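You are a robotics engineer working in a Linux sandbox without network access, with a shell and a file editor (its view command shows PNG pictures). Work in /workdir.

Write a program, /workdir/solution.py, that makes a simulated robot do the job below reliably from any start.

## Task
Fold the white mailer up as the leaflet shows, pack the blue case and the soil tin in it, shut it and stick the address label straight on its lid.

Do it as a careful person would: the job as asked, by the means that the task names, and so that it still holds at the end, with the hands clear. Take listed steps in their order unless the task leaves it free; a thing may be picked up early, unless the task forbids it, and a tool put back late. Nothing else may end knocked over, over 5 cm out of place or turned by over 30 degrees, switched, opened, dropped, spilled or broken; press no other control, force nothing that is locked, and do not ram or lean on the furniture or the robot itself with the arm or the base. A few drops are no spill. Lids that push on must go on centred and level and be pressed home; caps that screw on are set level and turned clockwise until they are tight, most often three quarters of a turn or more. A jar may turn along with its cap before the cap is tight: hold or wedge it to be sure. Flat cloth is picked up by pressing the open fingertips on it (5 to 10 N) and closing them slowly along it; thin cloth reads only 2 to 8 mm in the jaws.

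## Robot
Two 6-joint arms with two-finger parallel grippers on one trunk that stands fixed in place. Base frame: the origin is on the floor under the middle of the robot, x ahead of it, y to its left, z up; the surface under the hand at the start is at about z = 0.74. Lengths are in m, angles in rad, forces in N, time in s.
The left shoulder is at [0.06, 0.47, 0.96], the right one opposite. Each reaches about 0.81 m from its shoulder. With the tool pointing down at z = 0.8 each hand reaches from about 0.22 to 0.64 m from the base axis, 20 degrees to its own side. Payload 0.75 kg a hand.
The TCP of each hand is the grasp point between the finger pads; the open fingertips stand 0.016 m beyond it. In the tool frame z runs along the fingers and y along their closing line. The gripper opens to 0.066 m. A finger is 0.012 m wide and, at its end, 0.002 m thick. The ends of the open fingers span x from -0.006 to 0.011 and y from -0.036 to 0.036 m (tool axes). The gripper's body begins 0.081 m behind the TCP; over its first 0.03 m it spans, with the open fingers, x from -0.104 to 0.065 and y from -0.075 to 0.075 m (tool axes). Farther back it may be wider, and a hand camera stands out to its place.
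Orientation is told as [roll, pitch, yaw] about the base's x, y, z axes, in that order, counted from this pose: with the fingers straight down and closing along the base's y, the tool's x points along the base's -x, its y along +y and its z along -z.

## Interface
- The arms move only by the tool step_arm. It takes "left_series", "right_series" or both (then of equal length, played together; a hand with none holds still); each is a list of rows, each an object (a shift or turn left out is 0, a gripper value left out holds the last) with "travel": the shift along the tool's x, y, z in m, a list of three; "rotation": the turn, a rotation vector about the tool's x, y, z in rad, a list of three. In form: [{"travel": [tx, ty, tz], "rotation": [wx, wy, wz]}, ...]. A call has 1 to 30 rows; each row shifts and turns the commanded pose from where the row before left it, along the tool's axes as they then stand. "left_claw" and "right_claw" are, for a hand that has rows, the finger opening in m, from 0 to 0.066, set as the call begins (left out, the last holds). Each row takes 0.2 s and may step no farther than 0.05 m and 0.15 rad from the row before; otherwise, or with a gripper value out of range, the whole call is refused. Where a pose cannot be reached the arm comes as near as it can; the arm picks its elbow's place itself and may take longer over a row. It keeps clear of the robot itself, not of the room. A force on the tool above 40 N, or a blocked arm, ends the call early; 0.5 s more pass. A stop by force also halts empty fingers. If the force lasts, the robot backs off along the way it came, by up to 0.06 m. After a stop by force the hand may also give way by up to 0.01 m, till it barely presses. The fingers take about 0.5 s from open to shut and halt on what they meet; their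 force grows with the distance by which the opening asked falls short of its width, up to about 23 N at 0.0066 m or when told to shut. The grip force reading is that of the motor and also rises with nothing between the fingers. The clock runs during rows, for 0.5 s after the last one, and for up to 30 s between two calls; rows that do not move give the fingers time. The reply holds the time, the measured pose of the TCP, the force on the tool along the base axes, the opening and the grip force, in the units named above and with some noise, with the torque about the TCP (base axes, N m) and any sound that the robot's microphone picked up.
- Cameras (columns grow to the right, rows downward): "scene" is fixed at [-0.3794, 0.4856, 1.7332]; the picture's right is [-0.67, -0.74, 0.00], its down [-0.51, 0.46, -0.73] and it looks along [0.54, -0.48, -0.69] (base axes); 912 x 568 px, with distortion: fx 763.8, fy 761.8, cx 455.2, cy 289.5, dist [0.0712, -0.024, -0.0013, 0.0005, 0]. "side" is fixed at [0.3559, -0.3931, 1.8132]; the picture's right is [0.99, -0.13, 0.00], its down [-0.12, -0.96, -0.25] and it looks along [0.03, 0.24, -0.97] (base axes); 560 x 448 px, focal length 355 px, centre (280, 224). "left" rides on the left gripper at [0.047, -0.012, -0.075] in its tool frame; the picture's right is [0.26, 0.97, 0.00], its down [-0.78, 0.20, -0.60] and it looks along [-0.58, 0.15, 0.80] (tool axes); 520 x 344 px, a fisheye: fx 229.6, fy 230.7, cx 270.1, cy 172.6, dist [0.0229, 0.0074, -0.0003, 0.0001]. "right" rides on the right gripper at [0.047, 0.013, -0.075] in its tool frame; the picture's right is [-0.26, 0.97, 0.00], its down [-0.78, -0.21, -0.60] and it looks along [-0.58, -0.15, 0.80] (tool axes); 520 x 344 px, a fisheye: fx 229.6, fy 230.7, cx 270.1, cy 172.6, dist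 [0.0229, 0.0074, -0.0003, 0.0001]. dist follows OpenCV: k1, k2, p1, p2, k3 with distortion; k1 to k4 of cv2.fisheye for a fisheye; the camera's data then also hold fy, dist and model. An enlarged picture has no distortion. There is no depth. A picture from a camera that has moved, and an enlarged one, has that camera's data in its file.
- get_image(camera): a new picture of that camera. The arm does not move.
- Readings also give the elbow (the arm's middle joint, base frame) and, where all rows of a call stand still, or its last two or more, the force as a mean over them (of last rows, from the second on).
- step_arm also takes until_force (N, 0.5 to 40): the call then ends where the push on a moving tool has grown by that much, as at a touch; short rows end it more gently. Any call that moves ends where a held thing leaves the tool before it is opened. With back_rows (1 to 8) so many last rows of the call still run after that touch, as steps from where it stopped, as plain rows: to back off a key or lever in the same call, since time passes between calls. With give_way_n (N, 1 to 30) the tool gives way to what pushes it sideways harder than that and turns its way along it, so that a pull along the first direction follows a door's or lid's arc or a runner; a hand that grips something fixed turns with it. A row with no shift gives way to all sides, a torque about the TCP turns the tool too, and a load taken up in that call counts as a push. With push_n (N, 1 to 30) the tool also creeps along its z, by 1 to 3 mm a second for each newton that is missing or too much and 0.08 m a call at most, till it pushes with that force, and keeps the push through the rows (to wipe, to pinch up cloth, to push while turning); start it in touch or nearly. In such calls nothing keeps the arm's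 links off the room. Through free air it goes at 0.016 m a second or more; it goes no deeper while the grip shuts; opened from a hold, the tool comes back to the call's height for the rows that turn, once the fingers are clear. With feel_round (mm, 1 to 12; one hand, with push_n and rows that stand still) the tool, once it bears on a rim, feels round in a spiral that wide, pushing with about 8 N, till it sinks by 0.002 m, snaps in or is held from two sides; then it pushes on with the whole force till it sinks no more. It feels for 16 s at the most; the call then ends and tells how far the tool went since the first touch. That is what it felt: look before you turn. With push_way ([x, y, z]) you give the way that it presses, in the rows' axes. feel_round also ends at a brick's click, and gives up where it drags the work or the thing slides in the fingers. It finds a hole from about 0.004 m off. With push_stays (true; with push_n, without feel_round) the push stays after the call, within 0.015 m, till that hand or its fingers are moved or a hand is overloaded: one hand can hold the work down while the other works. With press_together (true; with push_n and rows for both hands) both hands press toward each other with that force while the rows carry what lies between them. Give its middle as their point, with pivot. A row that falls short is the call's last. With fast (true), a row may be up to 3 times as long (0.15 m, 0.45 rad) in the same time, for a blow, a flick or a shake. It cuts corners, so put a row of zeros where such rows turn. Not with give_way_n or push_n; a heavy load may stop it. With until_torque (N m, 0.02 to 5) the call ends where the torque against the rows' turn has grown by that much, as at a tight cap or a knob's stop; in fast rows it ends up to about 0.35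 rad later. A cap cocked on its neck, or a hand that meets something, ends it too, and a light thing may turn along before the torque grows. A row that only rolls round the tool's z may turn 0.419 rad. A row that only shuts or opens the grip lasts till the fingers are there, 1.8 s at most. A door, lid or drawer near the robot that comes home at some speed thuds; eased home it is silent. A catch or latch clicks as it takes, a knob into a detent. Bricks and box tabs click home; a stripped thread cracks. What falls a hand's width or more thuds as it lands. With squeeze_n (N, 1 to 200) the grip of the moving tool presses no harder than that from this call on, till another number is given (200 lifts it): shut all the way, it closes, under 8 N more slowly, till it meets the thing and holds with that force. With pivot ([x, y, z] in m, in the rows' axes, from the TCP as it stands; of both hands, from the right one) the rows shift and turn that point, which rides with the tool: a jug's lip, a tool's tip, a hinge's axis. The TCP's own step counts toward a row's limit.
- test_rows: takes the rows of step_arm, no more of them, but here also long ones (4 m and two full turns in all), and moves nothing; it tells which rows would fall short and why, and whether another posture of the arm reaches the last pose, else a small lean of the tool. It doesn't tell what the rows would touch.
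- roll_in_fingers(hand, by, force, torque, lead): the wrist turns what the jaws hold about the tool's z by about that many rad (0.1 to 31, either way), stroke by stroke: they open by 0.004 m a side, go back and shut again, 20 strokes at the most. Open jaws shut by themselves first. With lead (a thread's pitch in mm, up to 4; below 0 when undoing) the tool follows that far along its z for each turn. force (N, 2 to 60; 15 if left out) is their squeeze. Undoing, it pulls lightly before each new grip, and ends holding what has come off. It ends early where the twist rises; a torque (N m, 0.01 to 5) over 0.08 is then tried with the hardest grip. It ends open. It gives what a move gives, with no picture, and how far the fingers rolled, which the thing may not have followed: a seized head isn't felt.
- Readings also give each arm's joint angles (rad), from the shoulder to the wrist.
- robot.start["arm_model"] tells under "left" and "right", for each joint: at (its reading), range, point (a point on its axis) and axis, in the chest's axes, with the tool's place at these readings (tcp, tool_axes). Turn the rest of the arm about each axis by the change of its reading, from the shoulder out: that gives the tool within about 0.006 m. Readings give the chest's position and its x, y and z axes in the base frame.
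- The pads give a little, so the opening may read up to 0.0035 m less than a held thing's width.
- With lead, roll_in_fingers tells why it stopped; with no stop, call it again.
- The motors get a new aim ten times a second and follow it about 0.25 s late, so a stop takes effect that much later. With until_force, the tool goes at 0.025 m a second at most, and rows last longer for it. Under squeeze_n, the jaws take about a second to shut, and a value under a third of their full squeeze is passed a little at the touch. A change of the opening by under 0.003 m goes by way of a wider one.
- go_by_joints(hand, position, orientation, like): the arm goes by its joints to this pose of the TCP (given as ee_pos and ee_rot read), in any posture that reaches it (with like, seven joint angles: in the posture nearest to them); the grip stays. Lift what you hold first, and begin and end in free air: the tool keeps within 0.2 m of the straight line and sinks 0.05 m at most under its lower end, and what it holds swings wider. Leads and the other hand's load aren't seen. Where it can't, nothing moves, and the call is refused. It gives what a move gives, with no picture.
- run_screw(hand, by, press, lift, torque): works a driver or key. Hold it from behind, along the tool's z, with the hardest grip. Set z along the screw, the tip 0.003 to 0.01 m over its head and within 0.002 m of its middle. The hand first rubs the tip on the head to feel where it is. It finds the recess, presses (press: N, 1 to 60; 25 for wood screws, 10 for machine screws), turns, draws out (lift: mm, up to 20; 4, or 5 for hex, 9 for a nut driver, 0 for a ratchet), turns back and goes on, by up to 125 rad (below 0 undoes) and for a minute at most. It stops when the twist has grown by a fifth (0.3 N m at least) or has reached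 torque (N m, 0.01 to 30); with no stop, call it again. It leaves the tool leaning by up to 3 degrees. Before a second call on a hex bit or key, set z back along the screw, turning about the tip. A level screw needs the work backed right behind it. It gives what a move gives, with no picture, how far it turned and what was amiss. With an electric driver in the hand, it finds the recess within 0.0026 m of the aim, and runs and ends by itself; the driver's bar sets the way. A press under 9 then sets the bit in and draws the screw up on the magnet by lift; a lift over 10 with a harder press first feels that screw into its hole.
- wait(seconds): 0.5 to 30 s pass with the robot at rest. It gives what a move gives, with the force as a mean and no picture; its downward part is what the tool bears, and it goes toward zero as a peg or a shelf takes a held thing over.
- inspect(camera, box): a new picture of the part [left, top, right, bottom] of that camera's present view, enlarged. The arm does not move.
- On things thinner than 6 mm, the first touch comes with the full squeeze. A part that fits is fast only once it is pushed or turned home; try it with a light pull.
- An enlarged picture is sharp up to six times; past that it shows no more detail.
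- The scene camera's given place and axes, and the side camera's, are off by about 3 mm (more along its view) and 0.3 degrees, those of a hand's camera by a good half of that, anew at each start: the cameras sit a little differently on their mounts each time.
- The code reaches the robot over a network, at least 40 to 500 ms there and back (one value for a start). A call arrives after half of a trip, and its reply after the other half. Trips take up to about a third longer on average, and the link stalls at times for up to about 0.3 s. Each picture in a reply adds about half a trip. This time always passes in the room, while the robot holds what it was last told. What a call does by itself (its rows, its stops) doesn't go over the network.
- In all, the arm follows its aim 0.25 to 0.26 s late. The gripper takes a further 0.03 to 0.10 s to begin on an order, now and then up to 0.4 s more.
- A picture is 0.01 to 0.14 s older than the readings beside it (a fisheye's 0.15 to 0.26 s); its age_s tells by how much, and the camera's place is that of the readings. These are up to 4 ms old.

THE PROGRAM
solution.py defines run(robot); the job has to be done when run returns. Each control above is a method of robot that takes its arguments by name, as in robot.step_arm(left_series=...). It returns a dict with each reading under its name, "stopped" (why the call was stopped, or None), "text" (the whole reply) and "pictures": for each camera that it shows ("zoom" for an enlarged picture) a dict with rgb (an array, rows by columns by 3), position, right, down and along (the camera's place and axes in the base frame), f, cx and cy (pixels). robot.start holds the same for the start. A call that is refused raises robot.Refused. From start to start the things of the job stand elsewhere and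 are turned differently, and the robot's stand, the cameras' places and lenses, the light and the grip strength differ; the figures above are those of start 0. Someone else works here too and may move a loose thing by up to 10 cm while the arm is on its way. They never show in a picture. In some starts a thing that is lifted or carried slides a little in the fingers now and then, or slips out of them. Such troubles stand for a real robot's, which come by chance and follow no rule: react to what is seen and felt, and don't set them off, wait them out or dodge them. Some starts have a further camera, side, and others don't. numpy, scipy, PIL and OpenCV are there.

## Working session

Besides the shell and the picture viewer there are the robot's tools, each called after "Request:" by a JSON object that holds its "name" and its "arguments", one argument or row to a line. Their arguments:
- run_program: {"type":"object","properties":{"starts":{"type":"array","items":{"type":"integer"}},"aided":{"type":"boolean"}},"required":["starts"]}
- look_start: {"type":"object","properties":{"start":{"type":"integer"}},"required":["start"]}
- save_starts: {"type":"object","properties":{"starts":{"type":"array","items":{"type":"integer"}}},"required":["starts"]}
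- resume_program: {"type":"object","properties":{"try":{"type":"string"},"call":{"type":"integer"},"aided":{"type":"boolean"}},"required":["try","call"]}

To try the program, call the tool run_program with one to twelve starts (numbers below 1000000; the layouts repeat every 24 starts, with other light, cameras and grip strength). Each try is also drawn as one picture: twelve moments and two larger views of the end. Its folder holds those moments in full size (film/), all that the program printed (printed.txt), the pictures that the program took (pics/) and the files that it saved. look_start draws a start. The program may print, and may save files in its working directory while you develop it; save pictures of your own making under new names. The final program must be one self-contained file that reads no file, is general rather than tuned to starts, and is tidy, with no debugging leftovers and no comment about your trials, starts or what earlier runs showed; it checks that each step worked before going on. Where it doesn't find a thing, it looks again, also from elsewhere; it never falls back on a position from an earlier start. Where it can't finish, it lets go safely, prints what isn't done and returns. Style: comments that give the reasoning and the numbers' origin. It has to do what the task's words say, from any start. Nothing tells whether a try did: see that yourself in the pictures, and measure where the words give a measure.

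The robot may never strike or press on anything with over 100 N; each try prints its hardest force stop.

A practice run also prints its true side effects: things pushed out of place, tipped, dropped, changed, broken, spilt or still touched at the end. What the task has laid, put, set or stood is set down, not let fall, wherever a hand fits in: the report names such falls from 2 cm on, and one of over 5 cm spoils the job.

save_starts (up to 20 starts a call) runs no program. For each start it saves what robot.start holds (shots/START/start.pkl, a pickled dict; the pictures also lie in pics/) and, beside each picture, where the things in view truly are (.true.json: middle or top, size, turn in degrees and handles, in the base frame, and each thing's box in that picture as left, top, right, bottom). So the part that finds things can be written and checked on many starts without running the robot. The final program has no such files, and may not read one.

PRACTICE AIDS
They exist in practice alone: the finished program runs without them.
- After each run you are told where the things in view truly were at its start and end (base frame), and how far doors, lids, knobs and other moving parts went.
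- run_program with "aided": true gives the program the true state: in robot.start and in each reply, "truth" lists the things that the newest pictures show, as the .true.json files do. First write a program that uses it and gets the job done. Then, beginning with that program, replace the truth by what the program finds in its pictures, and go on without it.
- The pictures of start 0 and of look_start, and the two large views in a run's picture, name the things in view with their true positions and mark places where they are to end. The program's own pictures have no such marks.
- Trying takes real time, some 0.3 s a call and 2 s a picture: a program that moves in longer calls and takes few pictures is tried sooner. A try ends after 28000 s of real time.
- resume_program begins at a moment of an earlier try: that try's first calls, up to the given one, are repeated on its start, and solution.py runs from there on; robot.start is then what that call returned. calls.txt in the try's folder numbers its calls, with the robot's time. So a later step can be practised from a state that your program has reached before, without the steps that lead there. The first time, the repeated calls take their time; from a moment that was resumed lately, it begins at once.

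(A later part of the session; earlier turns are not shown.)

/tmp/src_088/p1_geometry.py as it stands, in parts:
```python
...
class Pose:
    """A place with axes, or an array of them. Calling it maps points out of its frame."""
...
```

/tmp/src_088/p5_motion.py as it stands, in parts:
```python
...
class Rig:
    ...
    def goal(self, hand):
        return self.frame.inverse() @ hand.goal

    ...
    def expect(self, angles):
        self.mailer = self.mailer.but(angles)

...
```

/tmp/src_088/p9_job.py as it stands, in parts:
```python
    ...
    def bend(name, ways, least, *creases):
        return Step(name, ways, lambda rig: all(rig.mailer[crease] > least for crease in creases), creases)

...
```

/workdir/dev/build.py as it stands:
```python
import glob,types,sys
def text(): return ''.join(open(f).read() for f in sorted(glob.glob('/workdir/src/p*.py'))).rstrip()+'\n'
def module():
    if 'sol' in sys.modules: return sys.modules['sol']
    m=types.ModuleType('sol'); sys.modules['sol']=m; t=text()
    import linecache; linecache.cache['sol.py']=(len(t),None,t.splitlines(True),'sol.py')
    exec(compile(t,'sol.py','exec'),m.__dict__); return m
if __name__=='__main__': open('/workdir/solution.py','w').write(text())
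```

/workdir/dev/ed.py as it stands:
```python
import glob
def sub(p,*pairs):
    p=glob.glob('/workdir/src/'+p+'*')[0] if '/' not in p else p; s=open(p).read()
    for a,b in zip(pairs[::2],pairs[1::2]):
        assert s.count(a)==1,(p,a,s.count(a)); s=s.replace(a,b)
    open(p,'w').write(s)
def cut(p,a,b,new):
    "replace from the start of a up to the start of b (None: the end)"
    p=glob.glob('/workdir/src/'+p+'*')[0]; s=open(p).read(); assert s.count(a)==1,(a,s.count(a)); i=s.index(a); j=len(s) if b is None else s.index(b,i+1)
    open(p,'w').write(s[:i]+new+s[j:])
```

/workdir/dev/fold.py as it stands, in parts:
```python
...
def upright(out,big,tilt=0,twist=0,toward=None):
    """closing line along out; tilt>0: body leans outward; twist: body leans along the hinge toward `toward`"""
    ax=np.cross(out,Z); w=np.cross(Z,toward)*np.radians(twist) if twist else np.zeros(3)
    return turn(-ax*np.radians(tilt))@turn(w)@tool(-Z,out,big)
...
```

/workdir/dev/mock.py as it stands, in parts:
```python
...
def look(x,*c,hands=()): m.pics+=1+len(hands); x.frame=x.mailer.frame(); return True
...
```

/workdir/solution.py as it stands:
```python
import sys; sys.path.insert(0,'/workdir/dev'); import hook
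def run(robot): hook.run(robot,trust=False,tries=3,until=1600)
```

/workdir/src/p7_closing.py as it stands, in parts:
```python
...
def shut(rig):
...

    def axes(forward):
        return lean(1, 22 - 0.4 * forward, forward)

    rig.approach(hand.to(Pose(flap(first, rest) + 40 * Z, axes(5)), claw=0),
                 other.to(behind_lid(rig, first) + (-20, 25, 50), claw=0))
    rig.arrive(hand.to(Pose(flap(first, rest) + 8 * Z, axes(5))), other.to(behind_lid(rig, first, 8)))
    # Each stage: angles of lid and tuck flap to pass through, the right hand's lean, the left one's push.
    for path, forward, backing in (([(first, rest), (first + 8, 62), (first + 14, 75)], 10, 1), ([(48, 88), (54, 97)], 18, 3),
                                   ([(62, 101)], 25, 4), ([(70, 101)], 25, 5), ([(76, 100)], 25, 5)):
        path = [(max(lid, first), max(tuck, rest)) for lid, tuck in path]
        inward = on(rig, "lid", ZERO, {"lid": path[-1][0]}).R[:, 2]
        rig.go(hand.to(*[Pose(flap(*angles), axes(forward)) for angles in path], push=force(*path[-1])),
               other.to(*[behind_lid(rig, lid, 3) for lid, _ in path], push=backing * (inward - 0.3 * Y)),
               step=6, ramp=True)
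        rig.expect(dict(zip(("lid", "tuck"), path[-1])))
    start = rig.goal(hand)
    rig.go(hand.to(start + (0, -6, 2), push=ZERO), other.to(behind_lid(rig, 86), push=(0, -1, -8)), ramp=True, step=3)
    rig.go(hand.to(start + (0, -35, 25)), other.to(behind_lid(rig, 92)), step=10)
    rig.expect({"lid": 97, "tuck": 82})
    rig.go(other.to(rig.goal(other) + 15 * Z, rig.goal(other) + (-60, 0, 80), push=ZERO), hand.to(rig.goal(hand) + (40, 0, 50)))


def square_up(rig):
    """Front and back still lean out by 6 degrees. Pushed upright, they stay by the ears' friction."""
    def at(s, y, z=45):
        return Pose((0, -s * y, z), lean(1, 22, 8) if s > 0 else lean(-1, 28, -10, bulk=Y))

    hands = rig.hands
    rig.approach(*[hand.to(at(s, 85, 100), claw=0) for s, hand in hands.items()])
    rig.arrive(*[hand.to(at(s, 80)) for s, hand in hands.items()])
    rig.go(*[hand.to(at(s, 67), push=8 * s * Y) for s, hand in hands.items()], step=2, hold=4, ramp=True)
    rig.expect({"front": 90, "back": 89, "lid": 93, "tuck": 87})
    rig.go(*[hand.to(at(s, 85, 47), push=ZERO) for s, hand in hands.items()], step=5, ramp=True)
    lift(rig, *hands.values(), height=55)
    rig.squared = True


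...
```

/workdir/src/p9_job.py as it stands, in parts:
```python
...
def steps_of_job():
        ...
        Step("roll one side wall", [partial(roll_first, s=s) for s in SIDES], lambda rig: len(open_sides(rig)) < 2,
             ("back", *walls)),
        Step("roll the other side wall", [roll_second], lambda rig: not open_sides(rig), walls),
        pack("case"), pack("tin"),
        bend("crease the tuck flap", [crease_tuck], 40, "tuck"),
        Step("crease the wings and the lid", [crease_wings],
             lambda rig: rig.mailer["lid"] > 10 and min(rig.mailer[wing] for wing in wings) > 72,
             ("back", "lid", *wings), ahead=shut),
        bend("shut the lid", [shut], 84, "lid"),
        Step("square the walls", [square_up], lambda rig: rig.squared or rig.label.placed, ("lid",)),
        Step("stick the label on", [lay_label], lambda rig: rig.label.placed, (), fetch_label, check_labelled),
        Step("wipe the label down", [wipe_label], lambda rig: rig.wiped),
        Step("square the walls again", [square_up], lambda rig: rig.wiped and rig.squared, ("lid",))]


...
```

```bash
cd /workdir; grep -n "def look" -A50 src/p5*.py | sed -n 1,75p; grep -n -E "shut|lay_label|square_up" src/p8*.py
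python - <<'E'
import sys; sys.path.insert(0,'dev')
from ed import *
sub('p7','''    for path, forward, backing in (([(first, rest), (first + 8, 62), (first + 14, 75)], 10, 1), ([(48, 88), (54, 97)], 18, 3),
''','''    for path, forward, backing in (([(first, rest), (29, 62), (35, 75)], 10, 1), ([(48, 88), (54, 97)], 18, 3),
''','''    rig.expect({"lid": 97, "tuck": 82})
    rig.go(other.to(rig.goal(other) + 15 * Z, rig.goal(other) + (-60, 0, 80), push=ZERO), hand.to(rig.goal(hand) + (40, 0, 50)))
''','''    rig.expect({"lid": 97, "tuck": 82})
    # Only the tuck flap's rub keeps the lid down, and on a wall that leans out that is barely enough.
    # So the lid stays held while the front wall is pushed upright and the back one drawn upright.
    wall = Pose((-25, -67, 45), start.R)
    rig.go(hand.to(wall + (0, -20, 30), wall - 18 * Y), step=12)
    rig.go(hand.to(wall, push=8 * Y), other.to(rig.goal(other) - 8 * Y, push=(0, -7, -10)), step=3, hold=3, ramp=True)
    rig.expect({"front": 89, "back": 88, "lid": 94, "tuck": 86})
    rig.go(hand.to(wall + (0, -18, 2), push=ZERO), other.to(push=-5 * Z), step=5, ramp=True)
    rig.go(other.to(rig.goal(other) + 15 * Z, rig.goal(other) + (-60, 0, 80), push=ZERO),
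           hand.to(rig.goal(hand) + 40 * Z, rig.goal(hand) + (45, 0, 85)))


def check_shut(rig):
    """If the lid has sprung open, so has the tuck flap, which the next try has to know."""
    if rig.mailer["lid"] < 84:
        rig.expect({"tuck": 66})
        rig.look("tuck", hands=rig.hands.values())
''','''"""Front and back still lean out by 6 degrees. Pushed upright, they stay by the ears' friction."""''',
'''"""Front and back tend to lean out by up to 6 degrees. Pushed upright, they stay by the ears' friction."""''')
sub('p9','''        bend("shut the lid", [shut], 84, "lid"),
''','''        Step("shut the lid", [shut], lambda rig: rig.mailer["lid"] > 84, ("lid",), check=check_shut),
''')
E
nproc; for k in 5 4 7 9; do (timeout 280 python dev/mock.py $k > /tmp/mock$k.txt 2>&1 &) ; done; sleep 45; for k in 5 4 7 9; do echo "## $k"; grep -A9 "shut the lid" /tmp/mock$k.txt | head -14;  tail -1 /tmp/mock$k.txt | cut -c1-200; done
```

```text
251:    def look(self, *creases, hands=()):
252-        """Measures the mailer's place and some creases, and tells whether all was as expected.
253-
254-        In doubt it searches farther round, at last with all cameras.
255-        """
256-        views = [self.zoom(name, self.mailer.points()) for name in (self.wide if creases else ["scene"])]
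257-        views += [self.picture(hand.name) for hand in hands]
258-        for span, swing, enough in ((0, 0, 0.65), (40, 20, 0.45), (140, 40, 0.45)):
259-            if span > 100:
260-                views += [self.picture(name) for name in self.cameras]
261-            views = [view for view in views if view]
262-            mailer = measure(views, self.mailer, creases, span, swing)
263-            found, shown = agreement(views, mailer)
264-            expected = all(abs(mailer[crease] - self.mailer[crease]) < 9 for crease in creases)
265-            if found > max(enough * shown, 30) and (span or expected):
266-                self.mailer, self.frame = mailer, mailer.frame()
267-                return not span
268-        raise Setback("the mailer is not to be seen where it was")
269-
270:    def look_again(self, within, *creases, hands=()):
271-        """Someone may have moved the mailer while the arms were on their way."""
272-        before, marks = self.frame, 100 * np.eye(3)
273-        self.look(*creases, hands=hands)
274-        self.require(np.abs(self.frame(marks) - before(marks)).max() < within, "the mailer has moved")
275-
276-    def approach(self, *moves, creases=()):
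277-        """Flies hands to poses just short of the mailer, and follows a small shift of it."""
278-        for move in moves:
279-            self.fly(move.hand, move.poses[0], move.claw)
280-        self.look_again(15, *creases, hands=[move.hand for move in moves])
281-        self.arrive(*moves)
282-
283-    def expect(self, angles):
284-        self.mailer = self.mailer.but(angles)
285-
286-    def require(self, condition, trouble):
287-        if not condition:
288-            raise Setback(trouble)
2
## 5
## 4
## 7
## 9
```

```bash
cd /workdir; sleep 40; for k in 5 4 7 9; do echo "## $k"; grep -A9 "shut the lid" /tmp/mock$k.txt | head -14;  tail -1 /tmp/mock$k.txt | cut -c1-200; done; pgrep -f mock.py; cat src/p8*.py | sed -n 1,140p
```

```text
## 5
TypeError: unsupported operand type(s) for -: 'Pose' and 'float'
## 4
TypeError: unsupported operand type(s) for -: 'Pose' and 'float'
## 7
TypeError: unsupported operand type(s) for -: 'Pose' and 'float'
## 9
TypeError: unsupported operand type(s) for -: 'Pose' and 'float'


# ---------------------------------------------------------------------------------------------
# Planning: no one place suits all steps, so the mailer is slid to where the next ones fit
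# ---------------------------------------------------------------------------------------------

# The places considered: x, y and yaw, in steps of 10 mm and 10 degrees.
PLACES = grid(np.arange(250, 491, 10), np.arange(-200, 201, 10), np.arange(-180, 180, 10))
LATTICE = (25, 41, 36)
FLOOR_CORNERS = grid([-85, 85], [-45, 45], [0])


class Rehearsal(Rig):
    """Goes through moves without the robot, and notes the poses and the room that they take."""

    def __init__(self, rig):
        vars(self).update(vars(rig), frame=Pose(), attempt=0)
        self.hands = {s: copy.copy(hand) for s, hand in rig.hands.items()}
        self.case, self.tin = copy.copy(rig.case), copy.copy(rig.tin)
        self.mailer = rig.mailer.but(dict(x=0, y=0, yaw=0))
        self.poses, self.solids = {}, [self.mailer.points()]

    def follow(self, paths, times, **options):
        for (hand, _, claw, *_), path in paths.items():
            hand = self.hands[hand.side]
            hand.goal, hand.gap = path[-1], hand.gap if claw is None else claw
            for pose in path:
                # Poses within about 15 mm and 10 degrees of each other count as one.
                key = (hand.side, *np.rint(pose.p / 15), *np.rint(5 * pose.R.ravel()))
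                if key not in self.poses:
                    self.poses[key] = (hand, pose)
                    self.solids.append(pose(gripper_points(hand.gap)))

    def fly(self, hand, pose, claw=None):
        self.follow({hand.to(claw=claw): stack([pose])}, None)

    def arrive(self, *moves, within=0, **options):
        self.go(*moves, **options)

    def where(self, hand):
        return self.goal(hand)

    def skip(self, *args, **options):
        pass

    look = wait = require = skip

    def fits(self, places, spare=0, footing=FLOOR_CORNERS):
        """For each place of the mailer: is all that was noted in reach, by `spare` degrees, and clear?"""
        frames = flat(*np.transpose(places))
        good = self.ground.table[self.ground.cell(frames(footing))].all(1)
        for hand, pose in self.poses.values():
            good[good] = hand.leeway(frames[good] @ pose) > spare
        solids = np.vstack(self.solids)
        solids = np.maximum(solids[solids[:, 2].argsort()], (-np.inf, -np.inf, 0))
        lowest = solids[np.unique(np.rint(solids[:, :2] / 8), axis=0, return_index=True)[1]]
        for part in range(20):
            good[good] = self.ground.above(frames[good](lowest[part::20])).min(1) >= 0
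        return good


def place_of(rig):
    return np.array([rig.mailer["x"], rig.mailer["y"], wrap(rig.mailer["yaw"])])


def shift_to(rig, places):
    return wrap(places - place_of(rig), np.array([1e4, 1e4, 360]))


def rehearse(rig, step):
    trials = [Rehearsal(rig) for _ in step.ways]
    for trial, way in zip(trials, step.ways):
        way(trial)
        if step.ahead:
            mailer = trial.mailer
            step.ahead(trial)
            trial.mailer = mailer
    return trials


def best_place(rig, steps, good):
    """Of the good places, the nearest that suits the longest run of the steps, with 20 mm to spare if it can."""
    scores, distance = [], np.linalg.norm(shift_to(rig, PLACES) * (1, 1, 2), axis=1)
    for step in steps:
        trials = rehearse(rig, step)
        fits = np.array([trial.fits(PLACES[good]) for trial in trials])
        if not fits.any():
            break
        rig, good[good] = trials[fits.sum(1).argmax()], fits.any(0)
        spare = distance_transform_edt(good.reshape(LATTICE), sampling=(10, 10, 14)).ravel()
        scores.append(np.minimum(spare, 20) + 0.02 * spare)
    if not scores:
        raise Stuck(f"there is no room to {steps[0].name}")
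    return PLACES[np.argmax(10 * (scores[0] > 0) * len(scores) + sum(scores) - 0.02 * distance)]


# A hand's hold on the mailer. One that grips turns with it; one that presses keeps its axes in the room.
Hold = namedtuple("Hold", "hand pose grips")
# How a pressing hand may stand: its lean out to its side, and its mount's turn from ahead to that side.
STANCES = ((20, 80), (20, 20), (0, 20), (0, 80))


def handles(rig):
    """The ways to take hold of the mailer: one hand grips what stands up, or else two press on it."""
    mailer, grips = rig.mailer, []
    for s in SIDES if mailer["lid"] < 12 else ():
        if mailer["outer", s] > 80:
            grips += [side_grip(rig, s, forward).poses[0] for forward in (15, 5)]
        elif mailer["outer", s] < 12 and mailer["back ear", s] > 68 and mailer["back"] < 60:
            place = on(rig, ("back ear", s), (127.5 * s, 90, 1.5)).p
            grips += [Pose(place, tool(-Z, X, bulk)) for bulk in ((-Y, Y) if mailer["back"] < 12 else (-Y,))]
    if grips:
        return [(Hold(hand, grip, True),) for grip in grips for hand in rig.hands.values()]
    # Fingertips hold little better than the table does, so they press far out. On the walls' tops
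    # they keep to the middle lest the box tip, unless the lid is raised and in the hands' way.
    raised = 12 <= mailer["lid"] < 70
    spots = [(89.5 * s, -30 * raised, 60) if mailer["outer", s] > 80 else (143 * s, 0, CARD) if mailer["outer", s] < 12
             else (65 * s, 0, CARD) for s in SIDES]
    if mailer["front"] < 5 and mailer["back"] < 5:
        spots += [(0, 262, CARD), (0, 190, CARD), (0, -92, CARD)]
    holds = [[Hold(hand, Pose(spot, turn(X, s * out) @ turn(Z, -s * spin) @ tool(-Z, Y, X)), False)
              for spot in spots for out, spin in STANCES[:1 if raised else None]] for s, hand in rig.hands.items()]
    return [(a, b) for a, b in itertools.product(*holds) if np.linalg.norm(a.pose.p - b.pose.p) > 120]


def usable(rig, ways, places, spare):
    """For each way to take hold and each place of the mailer, whether the hands can do it there."""
    frames, good, edge = flat(*places.T), {}, {}
    for hold in set(itertools.chain(*ways)):
        hand, pose, grips = hold
        tips, trial = frames(pose.p), Rehearsal(rig)
        pose, trial.solids = pose if grips else Pose(pose.p * Z, pose.R), []
        for height in (0, 60):
            trial.fly(hand, pose + height * Z, 28 * grips)
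        good[hold] = hand.side * tips[:, 1] < (60 if grips else 150)        # the arms must not cross
        good[hold][good[hold]] = trial.fits((places if grips else tips * (1, 1, 0))[good[hold]], spare, pose.p[None])
        edge[hold] = hand.side * tips[:, 1] + (hand.side * GRIPPER @ pose.R[1]).max()
    return np.array([np.all([good[hold] for hold in holds], 0) & (len(holds) < 2 or sum(map(edge.get, holds)) < -25)
                     for holds in ways])
```

```bash
cd /workdir; python - <<'E'
import sys; sys.path.insert(0,'dev')
from ed import *
sub('p7','wall - 18 * Y','wall + (0, -18, 0)','rig.goal(other) - 8 * Y','rig.goal(other) + (0, -8, 0)')
E
time (for k in 5 4; do timeout 280 python dev/mock.py $k > /tmp/mock$k.txt 2>&1 & done; wait); for k in 5 4; do echo "## $k"; grep -A9 "crease the wings" /tmp/mock$k.txt | head -24;  tail -1 /tmp/mock$k.txt | cut -c1-200; done
```

```text
## 5
320 t709 pics 103 crease the wings and the lid [ 440.  -30. -110.]
       crease_tuck:1503 right body-card 7
       crease_tuck:1504 right body-card 8
367 t828 pics 111 shut the lid [430. -50. -90.]
384 t869 pics 115 square the walls [430. -50. -90.]
       shut:1610 left body-card 9
404 t924 pics 128 stick the label on [330. -20. -90.]
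423 t966 pics 135 wipe the label down [330. -20. -90.]
460 t1049 pics 139 square the walls again [330. -20. -90.]
471 1085.3000000000009 143 {}
471 1085.3000000000009 143 {}
## 4
306 t652 pics 99 crease the wings and the lid [420.  40. -90.]
       crease_tuck:1503 right body-card 7
       crease_tuck:1504 right body-card 8
353 t769 pics 107 shut the lid [430.   0. -80.]
370 t811 pics 111 square the walls [430.   0. -80.]
       shut:1610 left body-card 9
379 t836 pics 115 stick the label on [430.   0. -80.]
398 t888 pics 122 wipe the label down [430.   0. -80.]
434 t966 pics 126 square the walls again [430.   0. -80.]
445 1001.5000000000009 130 {}
445 1001.5000000000009 130 {}
real	1m5.791s
user	1m55.926s
sys	0m1.440s
```

```bash
cd /workdir; cp solution.py dev/stub_solution.py; python dev/build.py; python -m pyflakes solution.py 2>&1 | head; python -c "import solution; print('ok')"; wc -l solution.py; cp -r src /tmp/src_089
```

```text
python3.13: No module named pyflakes
ok
2145 solution.py
```

Request:
{"name": "run_program", "arguments": {
  "starts": [964,1207,1685,2171],
  "aided": false
}}

```text
start 964: the program ran to its end; ended at 1235 s after 732 calls; force stops 1, the hardest at 40 N; side effects: none; picture: runs/089_start964/film.png
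truly, at the start (base frame, m): white mailer middle [0.388, 0.128, 0.741], turned -88.0 degrees; blue case middle [0.563, -0.176, 0.757], turned 39.0 degrees; white mailer inside top [0.392, 0.128, 0.743], turned -88.0 degrees; soil tin middle [0.612, -0.237, 0.757], turned 39.0 degrees; address label middle [0.352, 0.433, 0.815], turned -61.0 degrees; white mailer front wall middle [0.3, 0.124, 0.741], turned to 0.0 degrees (shut 90.0, open 0.0); white mailer right front ear middle [0.306, 0.009, 0.741], turned to -0.0 degrees (shut 90.0, open 0.0); white mailer left front ear middle [0.296, 0.24, 0.741], turned to -0.0 degrees (shut 90.0, open 0.0); white mailer right inner wall middle [0.395, -0.059, 0.741], turned to 0.0 degrees (shut 90.0, open 0.0); white mailer left outer wall middle [0.383, 0.25, 0.741], turned to -0.0 degrees (shut 90.0, open 0.0); white mailer right wall top middle [0.394, -0.027, 0.741], turned to 0.0 degrees (shut 90.0, open 0.0); white mailer right outer wall middle [0.392, 0.006, 0.741], turned to -0.0 degrees (shut 90.0, open 0.0); white mailer left wall top middle [0.382, 0.283, 0.741], turned to 0.0 degrees (shut 90.0, open 0.0); white mailer back wall middle [0.476, 0.131, 0.741], turned to -0.0 degrees (shut 90.0, open 0.0); white mailer left inner wall middle [0.38, 0.314, 0.741], turned to 0.0 degrees (shut 90.0, open 0.0); white mailer left back ear middle [0.47, 0.247, 0.741], turned to 0.0 degrees (shut 90.0, open 0.0)
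truly, at the end (base frame, m): white mailer middle [0.41, 0.042, 0.741], turned -80.0 degrees; white mailer inside top [0.414, 0.043, 0.743], turned -80.0 degrees; address label middle [0.413, 0.045, 0.799], turned -79.0 degrees; label feeder middle [0.388, 0.452, 0.777], turned -61.0 degrees; white mailer left wall top middle [0.394, 0.131, 0.8], turned to 82.2 degrees (shut 90.0, open 0.0); white mailer left outer wall middle [0.394, 0.134, 0.771], turned to 89.6 degrees (shut 90.0, open 0.0); white mailer left inner wall middle [0.395, 0.127, 0.772], turned to 97.0 degrees (shut 90.0, open 0.0); white mailer left back ear middle [0.427, 0.137, 0.77], turned to 89.5 degrees (shut 90.0, open 0.0); white mailer left lid wing middle [0.398, 0.119, 0.776], turned to 102.3 degrees (shut 90.0, open 0.0); white mailer lid middle [0.413, 0.042, 0.797], turned to 92.9 degrees (shut 90.0, open 0.0); white mailer right wall top middle [0.427, -0.047, 0.799], turned to 93.0 degrees (shut 90.0, open 0.0); outgoing samples board middle [0.593, -0.214, 0.744], turned 39.0 degrees; white mailer right outer wall middle [0.427, -0.05, 0.771], turned to 89.5 degrees (shut 90.0, open 0.0); white mailer tuck flap middle [0.356, 0.032, 0.77], turned to 86.5 degrees (shut 90.0, open 0.0); white mailer front wall middle [0.353, 0.032, 0.77], turned to 91.3 degrees (shut 90.0, open 0.0); white mailer right inner wall middle [0.426, -0.043, 0.771], turned to 86.3 degrees (shut 90.0, open 0.0)
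truly, parts that move: white mailer front wall turns from 90 (shut) to 0 (open) degrees: 0 at the start, 0 to 141.4 on the way, 91.3 at the end; white mailer right front ear turns from 90 (shut) to 0 (open) degrees: -0 at the start, -13.9 to 150.1 on the way, 89.5 at the end; white mailer left front ear turns from 90 (shut) to 0 (open) degrees: -0 at the start, -13.9 to 150.2 on the way, 89.5 at the end; white mailer right inner wall turns from 90 (shut) to 0 (open) degrees: 0 at the start, 0 to 110.6 on the way, 86.3 at the end; white mailer left outer wall turns from 90 (shut) to 0 (open) degrees: -0 at the start, -0.1 to 90.8 on the way, 89.6 at the end; white mailer right wall top turns from 90 (shut) to 0 (open) degrees: 0 at the start, 0 to 94.7 on the way, 93 at the end; white mailer right outer wall turns from 90 (shut) to 0 (open) degrees: -0 at the start, -0.2 to 90.8 on the way, 89.5 at the end; white mailer left wall top turns from 90 (shut) to 0 (open) degrees: 0 at the start, 0 to 97.8 on the way, 82.2 at the end
Trying again to lift the front wall: stopped in row 2 (left hand): the force on the tool passed its limit at 40 N (the readings are from after the stop); the commanded pose is now the measured one.

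start 1207: the program ran to its end; ended at 1061 s after 671 calls; force stops 0; side effects: none; picture: runs/089_start1207/film.png
truly, at the start (base frame, m): white mailer middle [0.323, -0.004, 0.741], turned -65.0 degrees; blue case middle [0.386, -0.299, 0.757], turned -1.0 degrees; white mailer inside top [0.326, -0.002, 0.743], turned -65.0 degrees; soil tin middle [0.384, -0.377, 0.757], turned -1.0 degrees; address label middle [0.308, 0.358, 0.815], turned -107.0 degrees; white mailer right front ear middle [0.293, -0.145, 0.741], turned to -0.0 degrees (shut 90.0, open 0.0); white mailer left outer wall middle [0.271, 0.107, 0.741], turned to -0.0 degrees (shut 90.0, open 0.0); white mailer right wall top middle [0.388, -0.144, 0.741], turned to 0.0 degrees (shut 90.0, open 0.0); white mailer right outer wall middle [0.374, -0.115, 0.741], turned to -0.0 degrees (shut 90.0, open 0.0); white mailer right inner wall middle [0.402, -0.173, 0.741], turned to 0.0 degrees (shut 90.0, open 0.0); white mailer left wall top middle [0.257, 0.137, 0.741], turned to 0.0 degrees (shut 90.0, open 0.0); white mailer left front ear middle [0.195, 0.065, 0.741], turned to -0.0 degrees (shut 90.0, open 0.0); white mailer left back ear middle [0.352, 0.138, 0.741], turned to 0.0 degrees (shut 90.0, open 0.0); white mailer left inner wall middle [0.243, 0.166, 0.741], turned to 0.0 degrees (shut 90.0, open 0.0); white mailer front wall middle [0.243, -0.041, 0.741], turned to 0.0 degrees (shut 90.0, open 0.0); white mailer back wall middle [0.402, 0.034, 0.741], turned to -0.0 degrees (shut 90.0, open 0.0)
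truly, at the end (base frame, m): white mailer middle [0.418, 0.048, 0.741], turned -82.0 degrees; blue case middle [0.402, 0.042, 0.752], turned -82.0 degrees; white mailer inside top [0.422, 0.048, 0.743], turned -82.0 degrees; soil tin middle [0.447, 0.027, 0.752], turned 53.0 degrees; address label middle [0.418, 0.05, 0.799], turned -82.0 degrees; label feeder middle [0.346, 0.346, 0.777], turned -107.0 degrees; outgoing samples board middle [0.385, -0.347, 0.744], turned -1.0 degrees; white mailer left wall top middle [0.405, 0.137, 0.8], turned to 80.4 degrees (shut 90.0, open 0.0); white mailer left outer wall middle [0.405, 0.14, 0.771], turned to 89.6 degrees (shut 90.0, open 0.0); white mailer left front ear middle [0.373, 0.132, 0.769], turned to 89.5 degrees (shut 90.0, open 0.0); white mailer left inner wall middle [0.405, 0.133, 0.772], turned to 98.8 degrees (shut 90.0, open 0.0); white mailer left lid wing middle [0.409, 0.125, 0.776], turned to 102.1 degrees (shut 90.0, open 0.0); white mailer left back ear middle [0.438, 0.142, 0.77], turned to 89.5 degrees (shut 90.0, open 0.0); white mailer lid middle [0.42, 0.048, 0.797], turned to 92.9 degrees (shut 90.0, open 0.0); white mailer front wall middle [0.36, 0.04, 0.77], turned to 91.3 degrees (shut 90.0, open 0.0); white mailer tuck flap middle [0.363, 0.04, 0.77], turned to 86.5 degrees (shut 90.0, open 0.0)
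truly, parts that move: white mailer right front ear turns from 90 (shut) to 0 (open) degrees: -0 at the start, -15.2 to 149.8 on the way, 89.5 at the end; white mailer left outer wall turns from 90 (shut) to 0 (open) degrees: -0 at the start, -0.1 to 90.6 on the way, 89.6 at the end; white mailer right wall top turns from 90 (shut) to 0 (open) degrees: 0 at the start, 0 to 91.1 on the way, 81.3 at the end; white mailer right outer wall turns from 90 (shut) to 0 (open) degrees: -0 at the start, -0.1 to 90.7 on the way, 89.6 at the end; white mailer right inner wall turns from 90 (shut) to 0 (open) degrees: 0 at the start, 0 to 111.2 on the way, 97.9 at the end; white mailer left wall top turns from 90 (shut) to 0 (open) degrees: 0 at the start, 0 to 97.5 on the way, 80.4 at the end; white mailer left front ear turns from 90 (shut) to 0 (open) degrees: -0 at the start, -15.2 to 149.9 on the way, 89.5 at the end; white mailer left back ear turns from 90 (shut) to 0 (open) degrees: 0 at the start, 0 to 165.6 on the way, 89.5 at the end

start 1685: the program ran to its end; ended at 1336 s after 748 calls; force stops 0; side effects: none; picture: runs/089_start1685/film.png
truly, at the start (base frame, m): white mailer middle [0.269, -0.142, 0.741], turned -84.0 degrees; blue case middle [0.432, -0.366, 0.757], turned 40.0 degrees; white mailer inside top [0.273, -0.142, 0.743], turned -84.0 degrees; soil tin middle [0.483, -0.426, 0.757], turned 40.0 degrees; address label middle [0.299, 0.265, 0.815], turned -96.0 degrees; white mailer left outer wall middle [0.256, -0.02, 0.741], turned to -0.0 degrees (shut 90.0, open 0.0); white mailer left wall top middle [0.252, 0.012, 0.741], turned to 0.0 degrees (shut 90.0, open 0.0); white mailer left back ear middle [0.343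, -0.017, 0.741], turned to 0.0 degrees (shut 90.0, open 0.0); white mailer left inner wall middle [0.249, 0.043, 0.741], turned to 0.0 degrees (shut 90.0, open 0.0); white mailer left front ear middle [0.17, -0.036, 0.741], turned to -0.0 degrees (shut 90.0, open 0.0); white mailer back wall middle [0.356, -0.133, 0.741], turned to -0.0 degrees (shut 90.0, open 0.0); white mailer left lid wing middle [0.432, -0.021, 0.741], turned to 0.0 degrees (shut 90.0, open 0.0); white mailer front wall middle [0.182, -0.151, 0.741], turned to 0.0 degrees (shut 90.0, open 0.0); white mailer lid middle [0.442, -0.123, 0.741], turned to -0.0 degrees (shut 90.0, open 0.0); white mailer right back ear middle [0.367, -0.248, 0.741], turned to 0.0 degrees (shut 90.0, open 0.0); white mailer right outer wall middle [0.282, -0.264, 0.741], turned to -0.0 degrees (shut 90.0, open 0.0)
truly, at the end (base frame, m): white mailer middle [0.332, -0.027, 0.741], turned -92.0 degrees; blue case middle [0.314, -0.03, 0.752], turned 92.0 degrees; white mailer inside top [0.336, -0.028, 0.743], turned -92.0 degrees; soil tin middle [0.358, -0.053, 0.752], turned 82.0 degrees; address label middle [0.334, -0.029, 0.799], turned -92.0 degrees; label feeder middle [0.34, 0.261, 0.777], turned -96.0 degrees; outgoing samples board middle [0.463, -0.403, 0.744], turned 39.0 degrees; white mailer right wall top middle [0.329, -0.118, 0.799], turned to 94.1 degrees (shut 90.0, open 0.0); white mailer right outer wall middle [0.329, -0.121, 0.771], turned to 89.5 degrees (shut 90.0, open 0.0); white mailer right back ear middle [0.364, -0.119, 0.771], turned to 89.5 degrees (shut 90.0, open 0.0); white mailer right inner wall middle [0.329, -0.114, 0.771], turned to 85.2 degrees (shut 90.0, open 0.0);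 white mailer right front ear middle [0.297, -0.116, 0.769], turned to 89.5 degrees (shut 90.0, open 0.0); white mailer right lid wing middle [0.335, -0.105, 0.776], turned to 103.0 degrees (shut 90.0, open 0.0); white mailer left wall top middle [0.335, 0.063, 0.8], turned to 79.9 degrees (shut 90.0, open 0.0); white mailer left outer wall middle [0.335, 0.066, 0.771], turned to 89.6 degrees (shut 90.0, open 0.0); white mailer left front ear middle [0.303, 0.064, 0.769], turned to 89.5 degrees (shut 90.0, open 0.0)
truly, parts that move: white mailer left outer wall turns from 90 (shut) to 0 (open) degrees: -0 at the start, -0.1 to 90.5 on the way, 89.6 at the end; white mailer left wall top turns from 90 (shut) to 0 (open) degrees: 0 at the start, 0 to 93.1 on the way, 79.9 at the end; white mailer left back ear turns from 90 (shut) to 0 (open) degrees: 0 at the start, 0 to 166.4 on the way, 89.5 at the end; white mailer left inner wall turns from 90 (shut) to 0 (open) degrees: 0 at the start, 0 to 111.4 on the way, 99.3 at the end; white mailer left front ear turns from 90 (shut) to 0 (open) degrees: -0 at the start, -11.4 to 149.7 on the way, 89.5 at the end; white mailer back wall turns from 90 (shut) to 0 (open) degrees: -0 at the start, -0.1 to 89.2 on the way, 86 at the end; white mailer left lid wing turns from 90 (shut) to 0 (open) degrees: 0 at the start, -3.9 to 172 on the way, 102.4 at the end; white mailer front wall turns from 90 (shut) to 0 (open) degrees: 0 at the start, 0 to 140.2 on the way, 91.3 at the end
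Trying again to lift the left back ear: the edge slipped from the fingertip.
Trying again to pack the case: stopped in row 9 (right hand): the held thing left the tool; the commanded pose is now the measured one.

start 2171: the program ran to its end; ended at 1226 s after 738 calls; force stops 0; side effects: none; picture: runs/089_start2171/film.png
truly, at the start (base frame, m): white mailer middle [0.365, -0.039, 0.741], turned -108.0 degrees; blue case middle [0.545, -0.345, 0.757], turned -122.0 degrees; white mailer inside top [0.369, -0.04, 0.743], turned -108.0 degrees; soil tin middle [0.479, -0.304, 0.757], turned -122.0 degrees; address label middle [0.405, 0.376, 0.815], turned -104.0 degrees; outgoing samples board middle [0.505, -0.32, 0.744], turned -122.0 degrees; white mailer right lid wing middle [0.5, -0.192, 0.741], turned to 0.0 degrees (shut 90.0, open 0.0); white mailer right back ear middle [0.411, -0.176, 0.741], turned to 0.0 degrees (shut 90.0, open 0.0); white mailer left front ear middle [0.319, 0.099, 0.741], turned to -0.0 degrees (shut 90.0, open 0.0); white mailer left outer wall middle [0.403, 0.078, 0.741], turned to -0.0 degrees (shut 90.0, open 0.0); white mailer left wall top middle [0.413, 0.108, 0.741], turned to 0.0 degrees (shut 90.0, open 0.0); white mailer left inner wall middle [0.423, 0.139, 0.741], turned to 0.0 degrees (shut 90.0, open 0.0); white mailer right inner wall middle [0.307, -0.216, 0.741], turned to 0.0 degrees (shut 90.0, open 0.0); white mailer front wall middle [0.281, -0.011, 0.741], turned to 0.0 degrees (shut 90.0, open 0.0); white mailer right wall top middle [0.317, -0.186, 0.741], turned to 0.0 degrees (shut 90.0, open 0.0); white mailer right outer wall middle [0.327, -0.155, 0.741], turned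 to -0.0 degrees (shut 90.0, open 0.0)
truly, at the end (base frame, m): white mailer middle [0.419, 0.059, 0.741], turned -78.0 degrees; blue case middle [0.404, 0.054, 0.752], turned -76.0 degrees; white mailer inside top [0.423, 0.06, 0.743], turned -78.0 degrees; soil tin middle [0.449, 0.043, 0.752], turned -78.0 degrees; address label middle [0.424, 0.057, 0.799], turned -77.0 degrees; label feeder middle [0.444, 0.366, 0.777], turned -104.0 degrees; white mailer left wall top middle [0.4, 0.147, 0.8], turned to 80.2 degrees (shut 90.0, open 0.0); outgoing samples board middle [0.505, -0.32, 0.744], turned -122.0 degrees; white mailer left outer wall middle [0.4, 0.151, 0.771], turned to 89.6 degrees (shut 90.0, open 0.0); white mailer left inner wall middle [0.401, 0.144, 0.772], turned to 99.0 degrees (shut 90.0, open 0.0); white mailer left back ear middle [0.433, 0.154, 0.77], turned to 89.5 degrees (shut 90.0, open 0.0); white mailer left lid wing middle [0.405, 0.135, 0.776], turned to 102.3 degrees (shut 90.0, open 0.0); white mailer lid middle [0.422, 0.06, 0.797], turned to 92.9 degrees (shut 90.0, open 0.0); white mailer front wall middle [0.362, 0.047, 0.77], turned to 91.3 degrees (shut 90.0, open 0.0); white mailer tuck flap middle [0.365, 0.048, 0.77], turned to 86.5 degrees (shut 90.0, open 0.0); white mailer back wall middle [0.477, 0.072, 0.771], turned to 89.3 degrees (shut 90.0, open 0.0)
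truly, parts that move: white mailer right lid wing turns from 90 (shut) to 0 (open) degrees: 0 at the start, -1.7 to 172 on the way, 103.1 at the end; white mailer right back ear turns from 90 (shut) to 0 (open) degrees: 0 at the start, 0 to 163.8 on the way, 89.5 at the end; white mailer left front ear turns from 90 (shut) to 0 (open) degrees: -0 at the start, -11.4 to 149.6 on the way, 89.5 at the end; white mailer left outer wall turns from 90 (shut) to 0 (open) degrees: -0 at the start, -0.2 to 90.5 on the way, 89.6 at the end; white mailer left wall top turns from 90 (shut) to 0 (open) degrees: 0 at the start, 0 to 94.8 on the way, 80.2 at the end; white mailer left inner wall turns from 90 (shut) to 0 (open) degrees: 0 at the start, 0 to 107.6 on the way, 99 at the end; white mailer right inner wall turns from 90 (shut) to 0 (open) degrees: 0 at the start, 0 to 111.2 on the way, 96.5 at the end; white mailer front wall turns from 90 (shut) to 0 (open) degrees: 0 at the start, 0 to 140.2 on the way, 91.3 at the end
```

View /workdir/runs/089_start964/film.png

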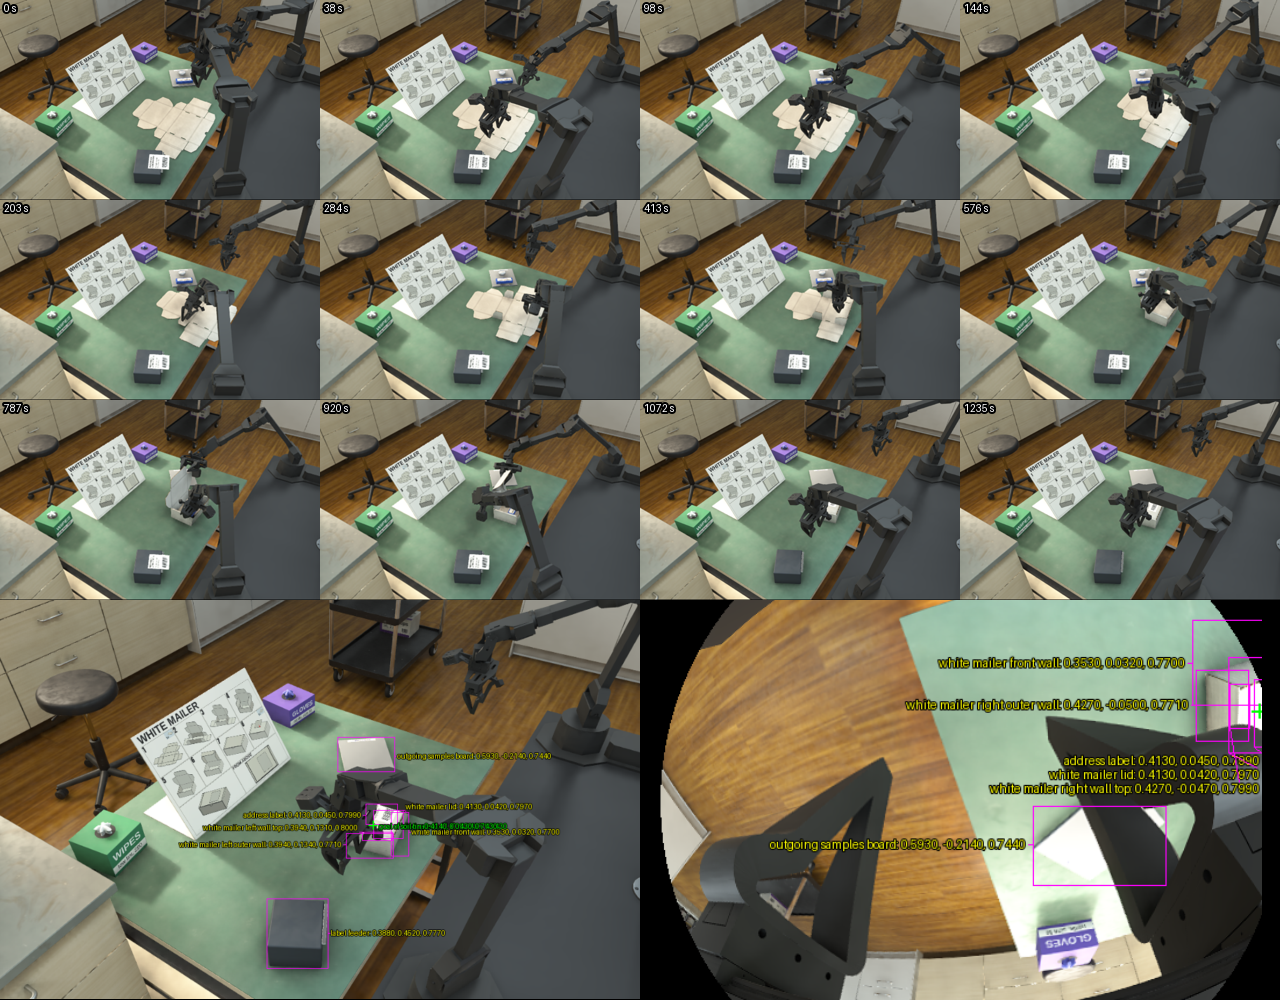

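View /workdir/runs/089_start1685/film.png

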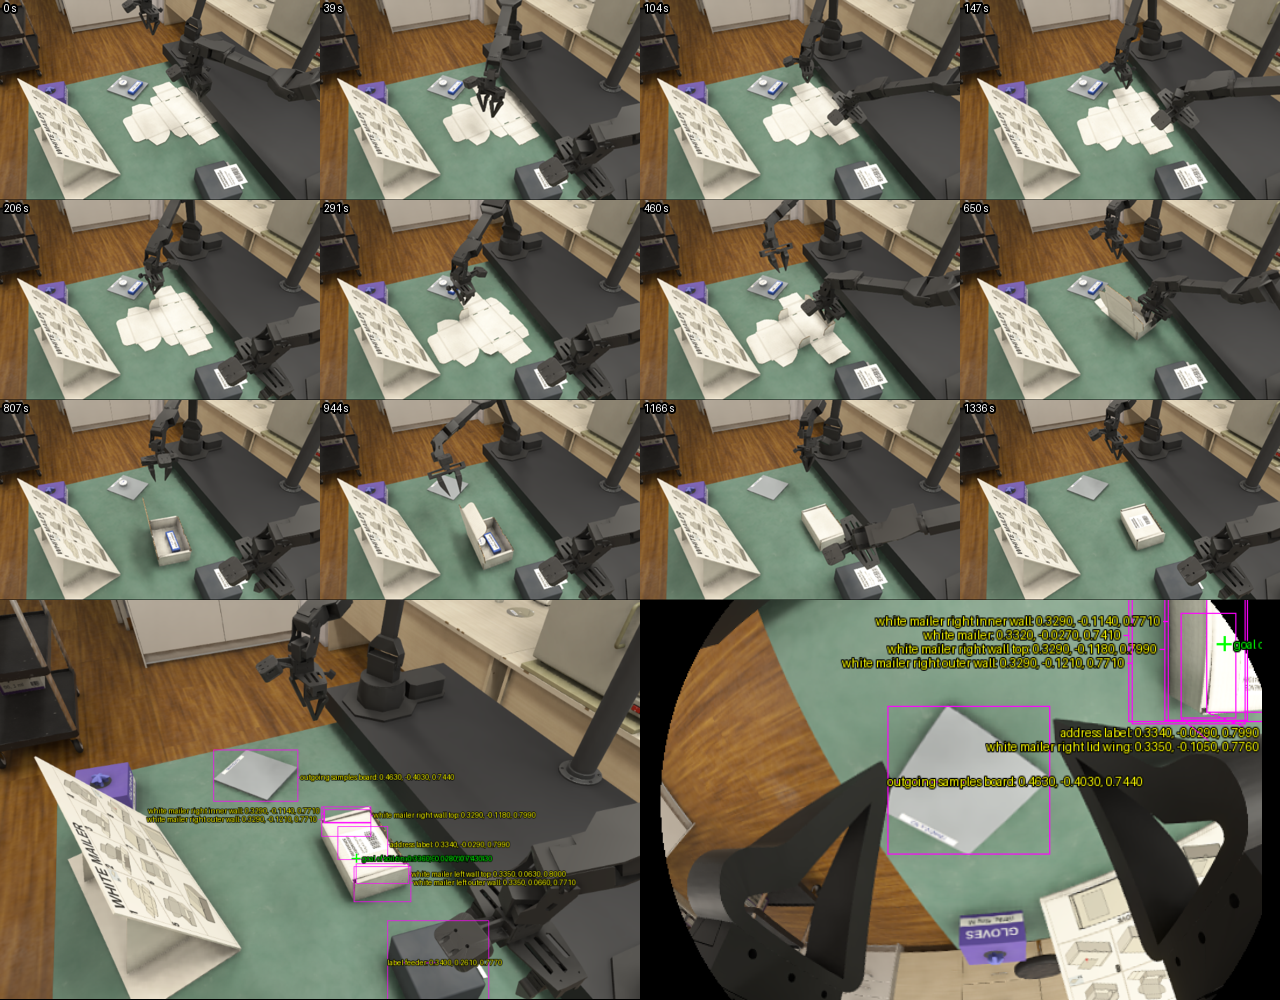

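```bash
cd /workdir; cp solution.py /tmp/solution_089.py; ls runs/089_start964 runs/089_start964/film; for s in 964 1207 1685 2171; do cat runs/089_start$s/printed.txt; done; grep -n -i -E "stop|thud|left the" runs/089_start1685/calls.txt | head; head -5 runs/089_start1685/calls.txt | cut -c1-250
```

```text
runs/089_start964:
calls.txt
film
film.png
pics
printed.txt
solution.py

runs/089_start964/film:
00_0s.png
01_38s.png
02_98s.png
03_144s.png
04_203s.png
05_284s.png
06_413s.png
07_576s.png
08_787s.png
09_920s.png
10_1072s.png
11_1235s.png
Trying again to lift the front wall: stopped in row 2 (left hand): the force on the tool passed its limit at 40 N (the readings are from after the stop); the commanded pose is now the measured one.
Trying again to lift the left back ear: the edge slipped from the fingertip.
Trying again to pack the case: stopped in row 9 (right hand): the held thing left the tool; the commanded pose is now the measured one.
1 1.3 s go_by_joints
2 2.9 s step_arm
3 5.4 s go_by_joints
4 7.0 s step_arm
5 7.2 s get_image
```

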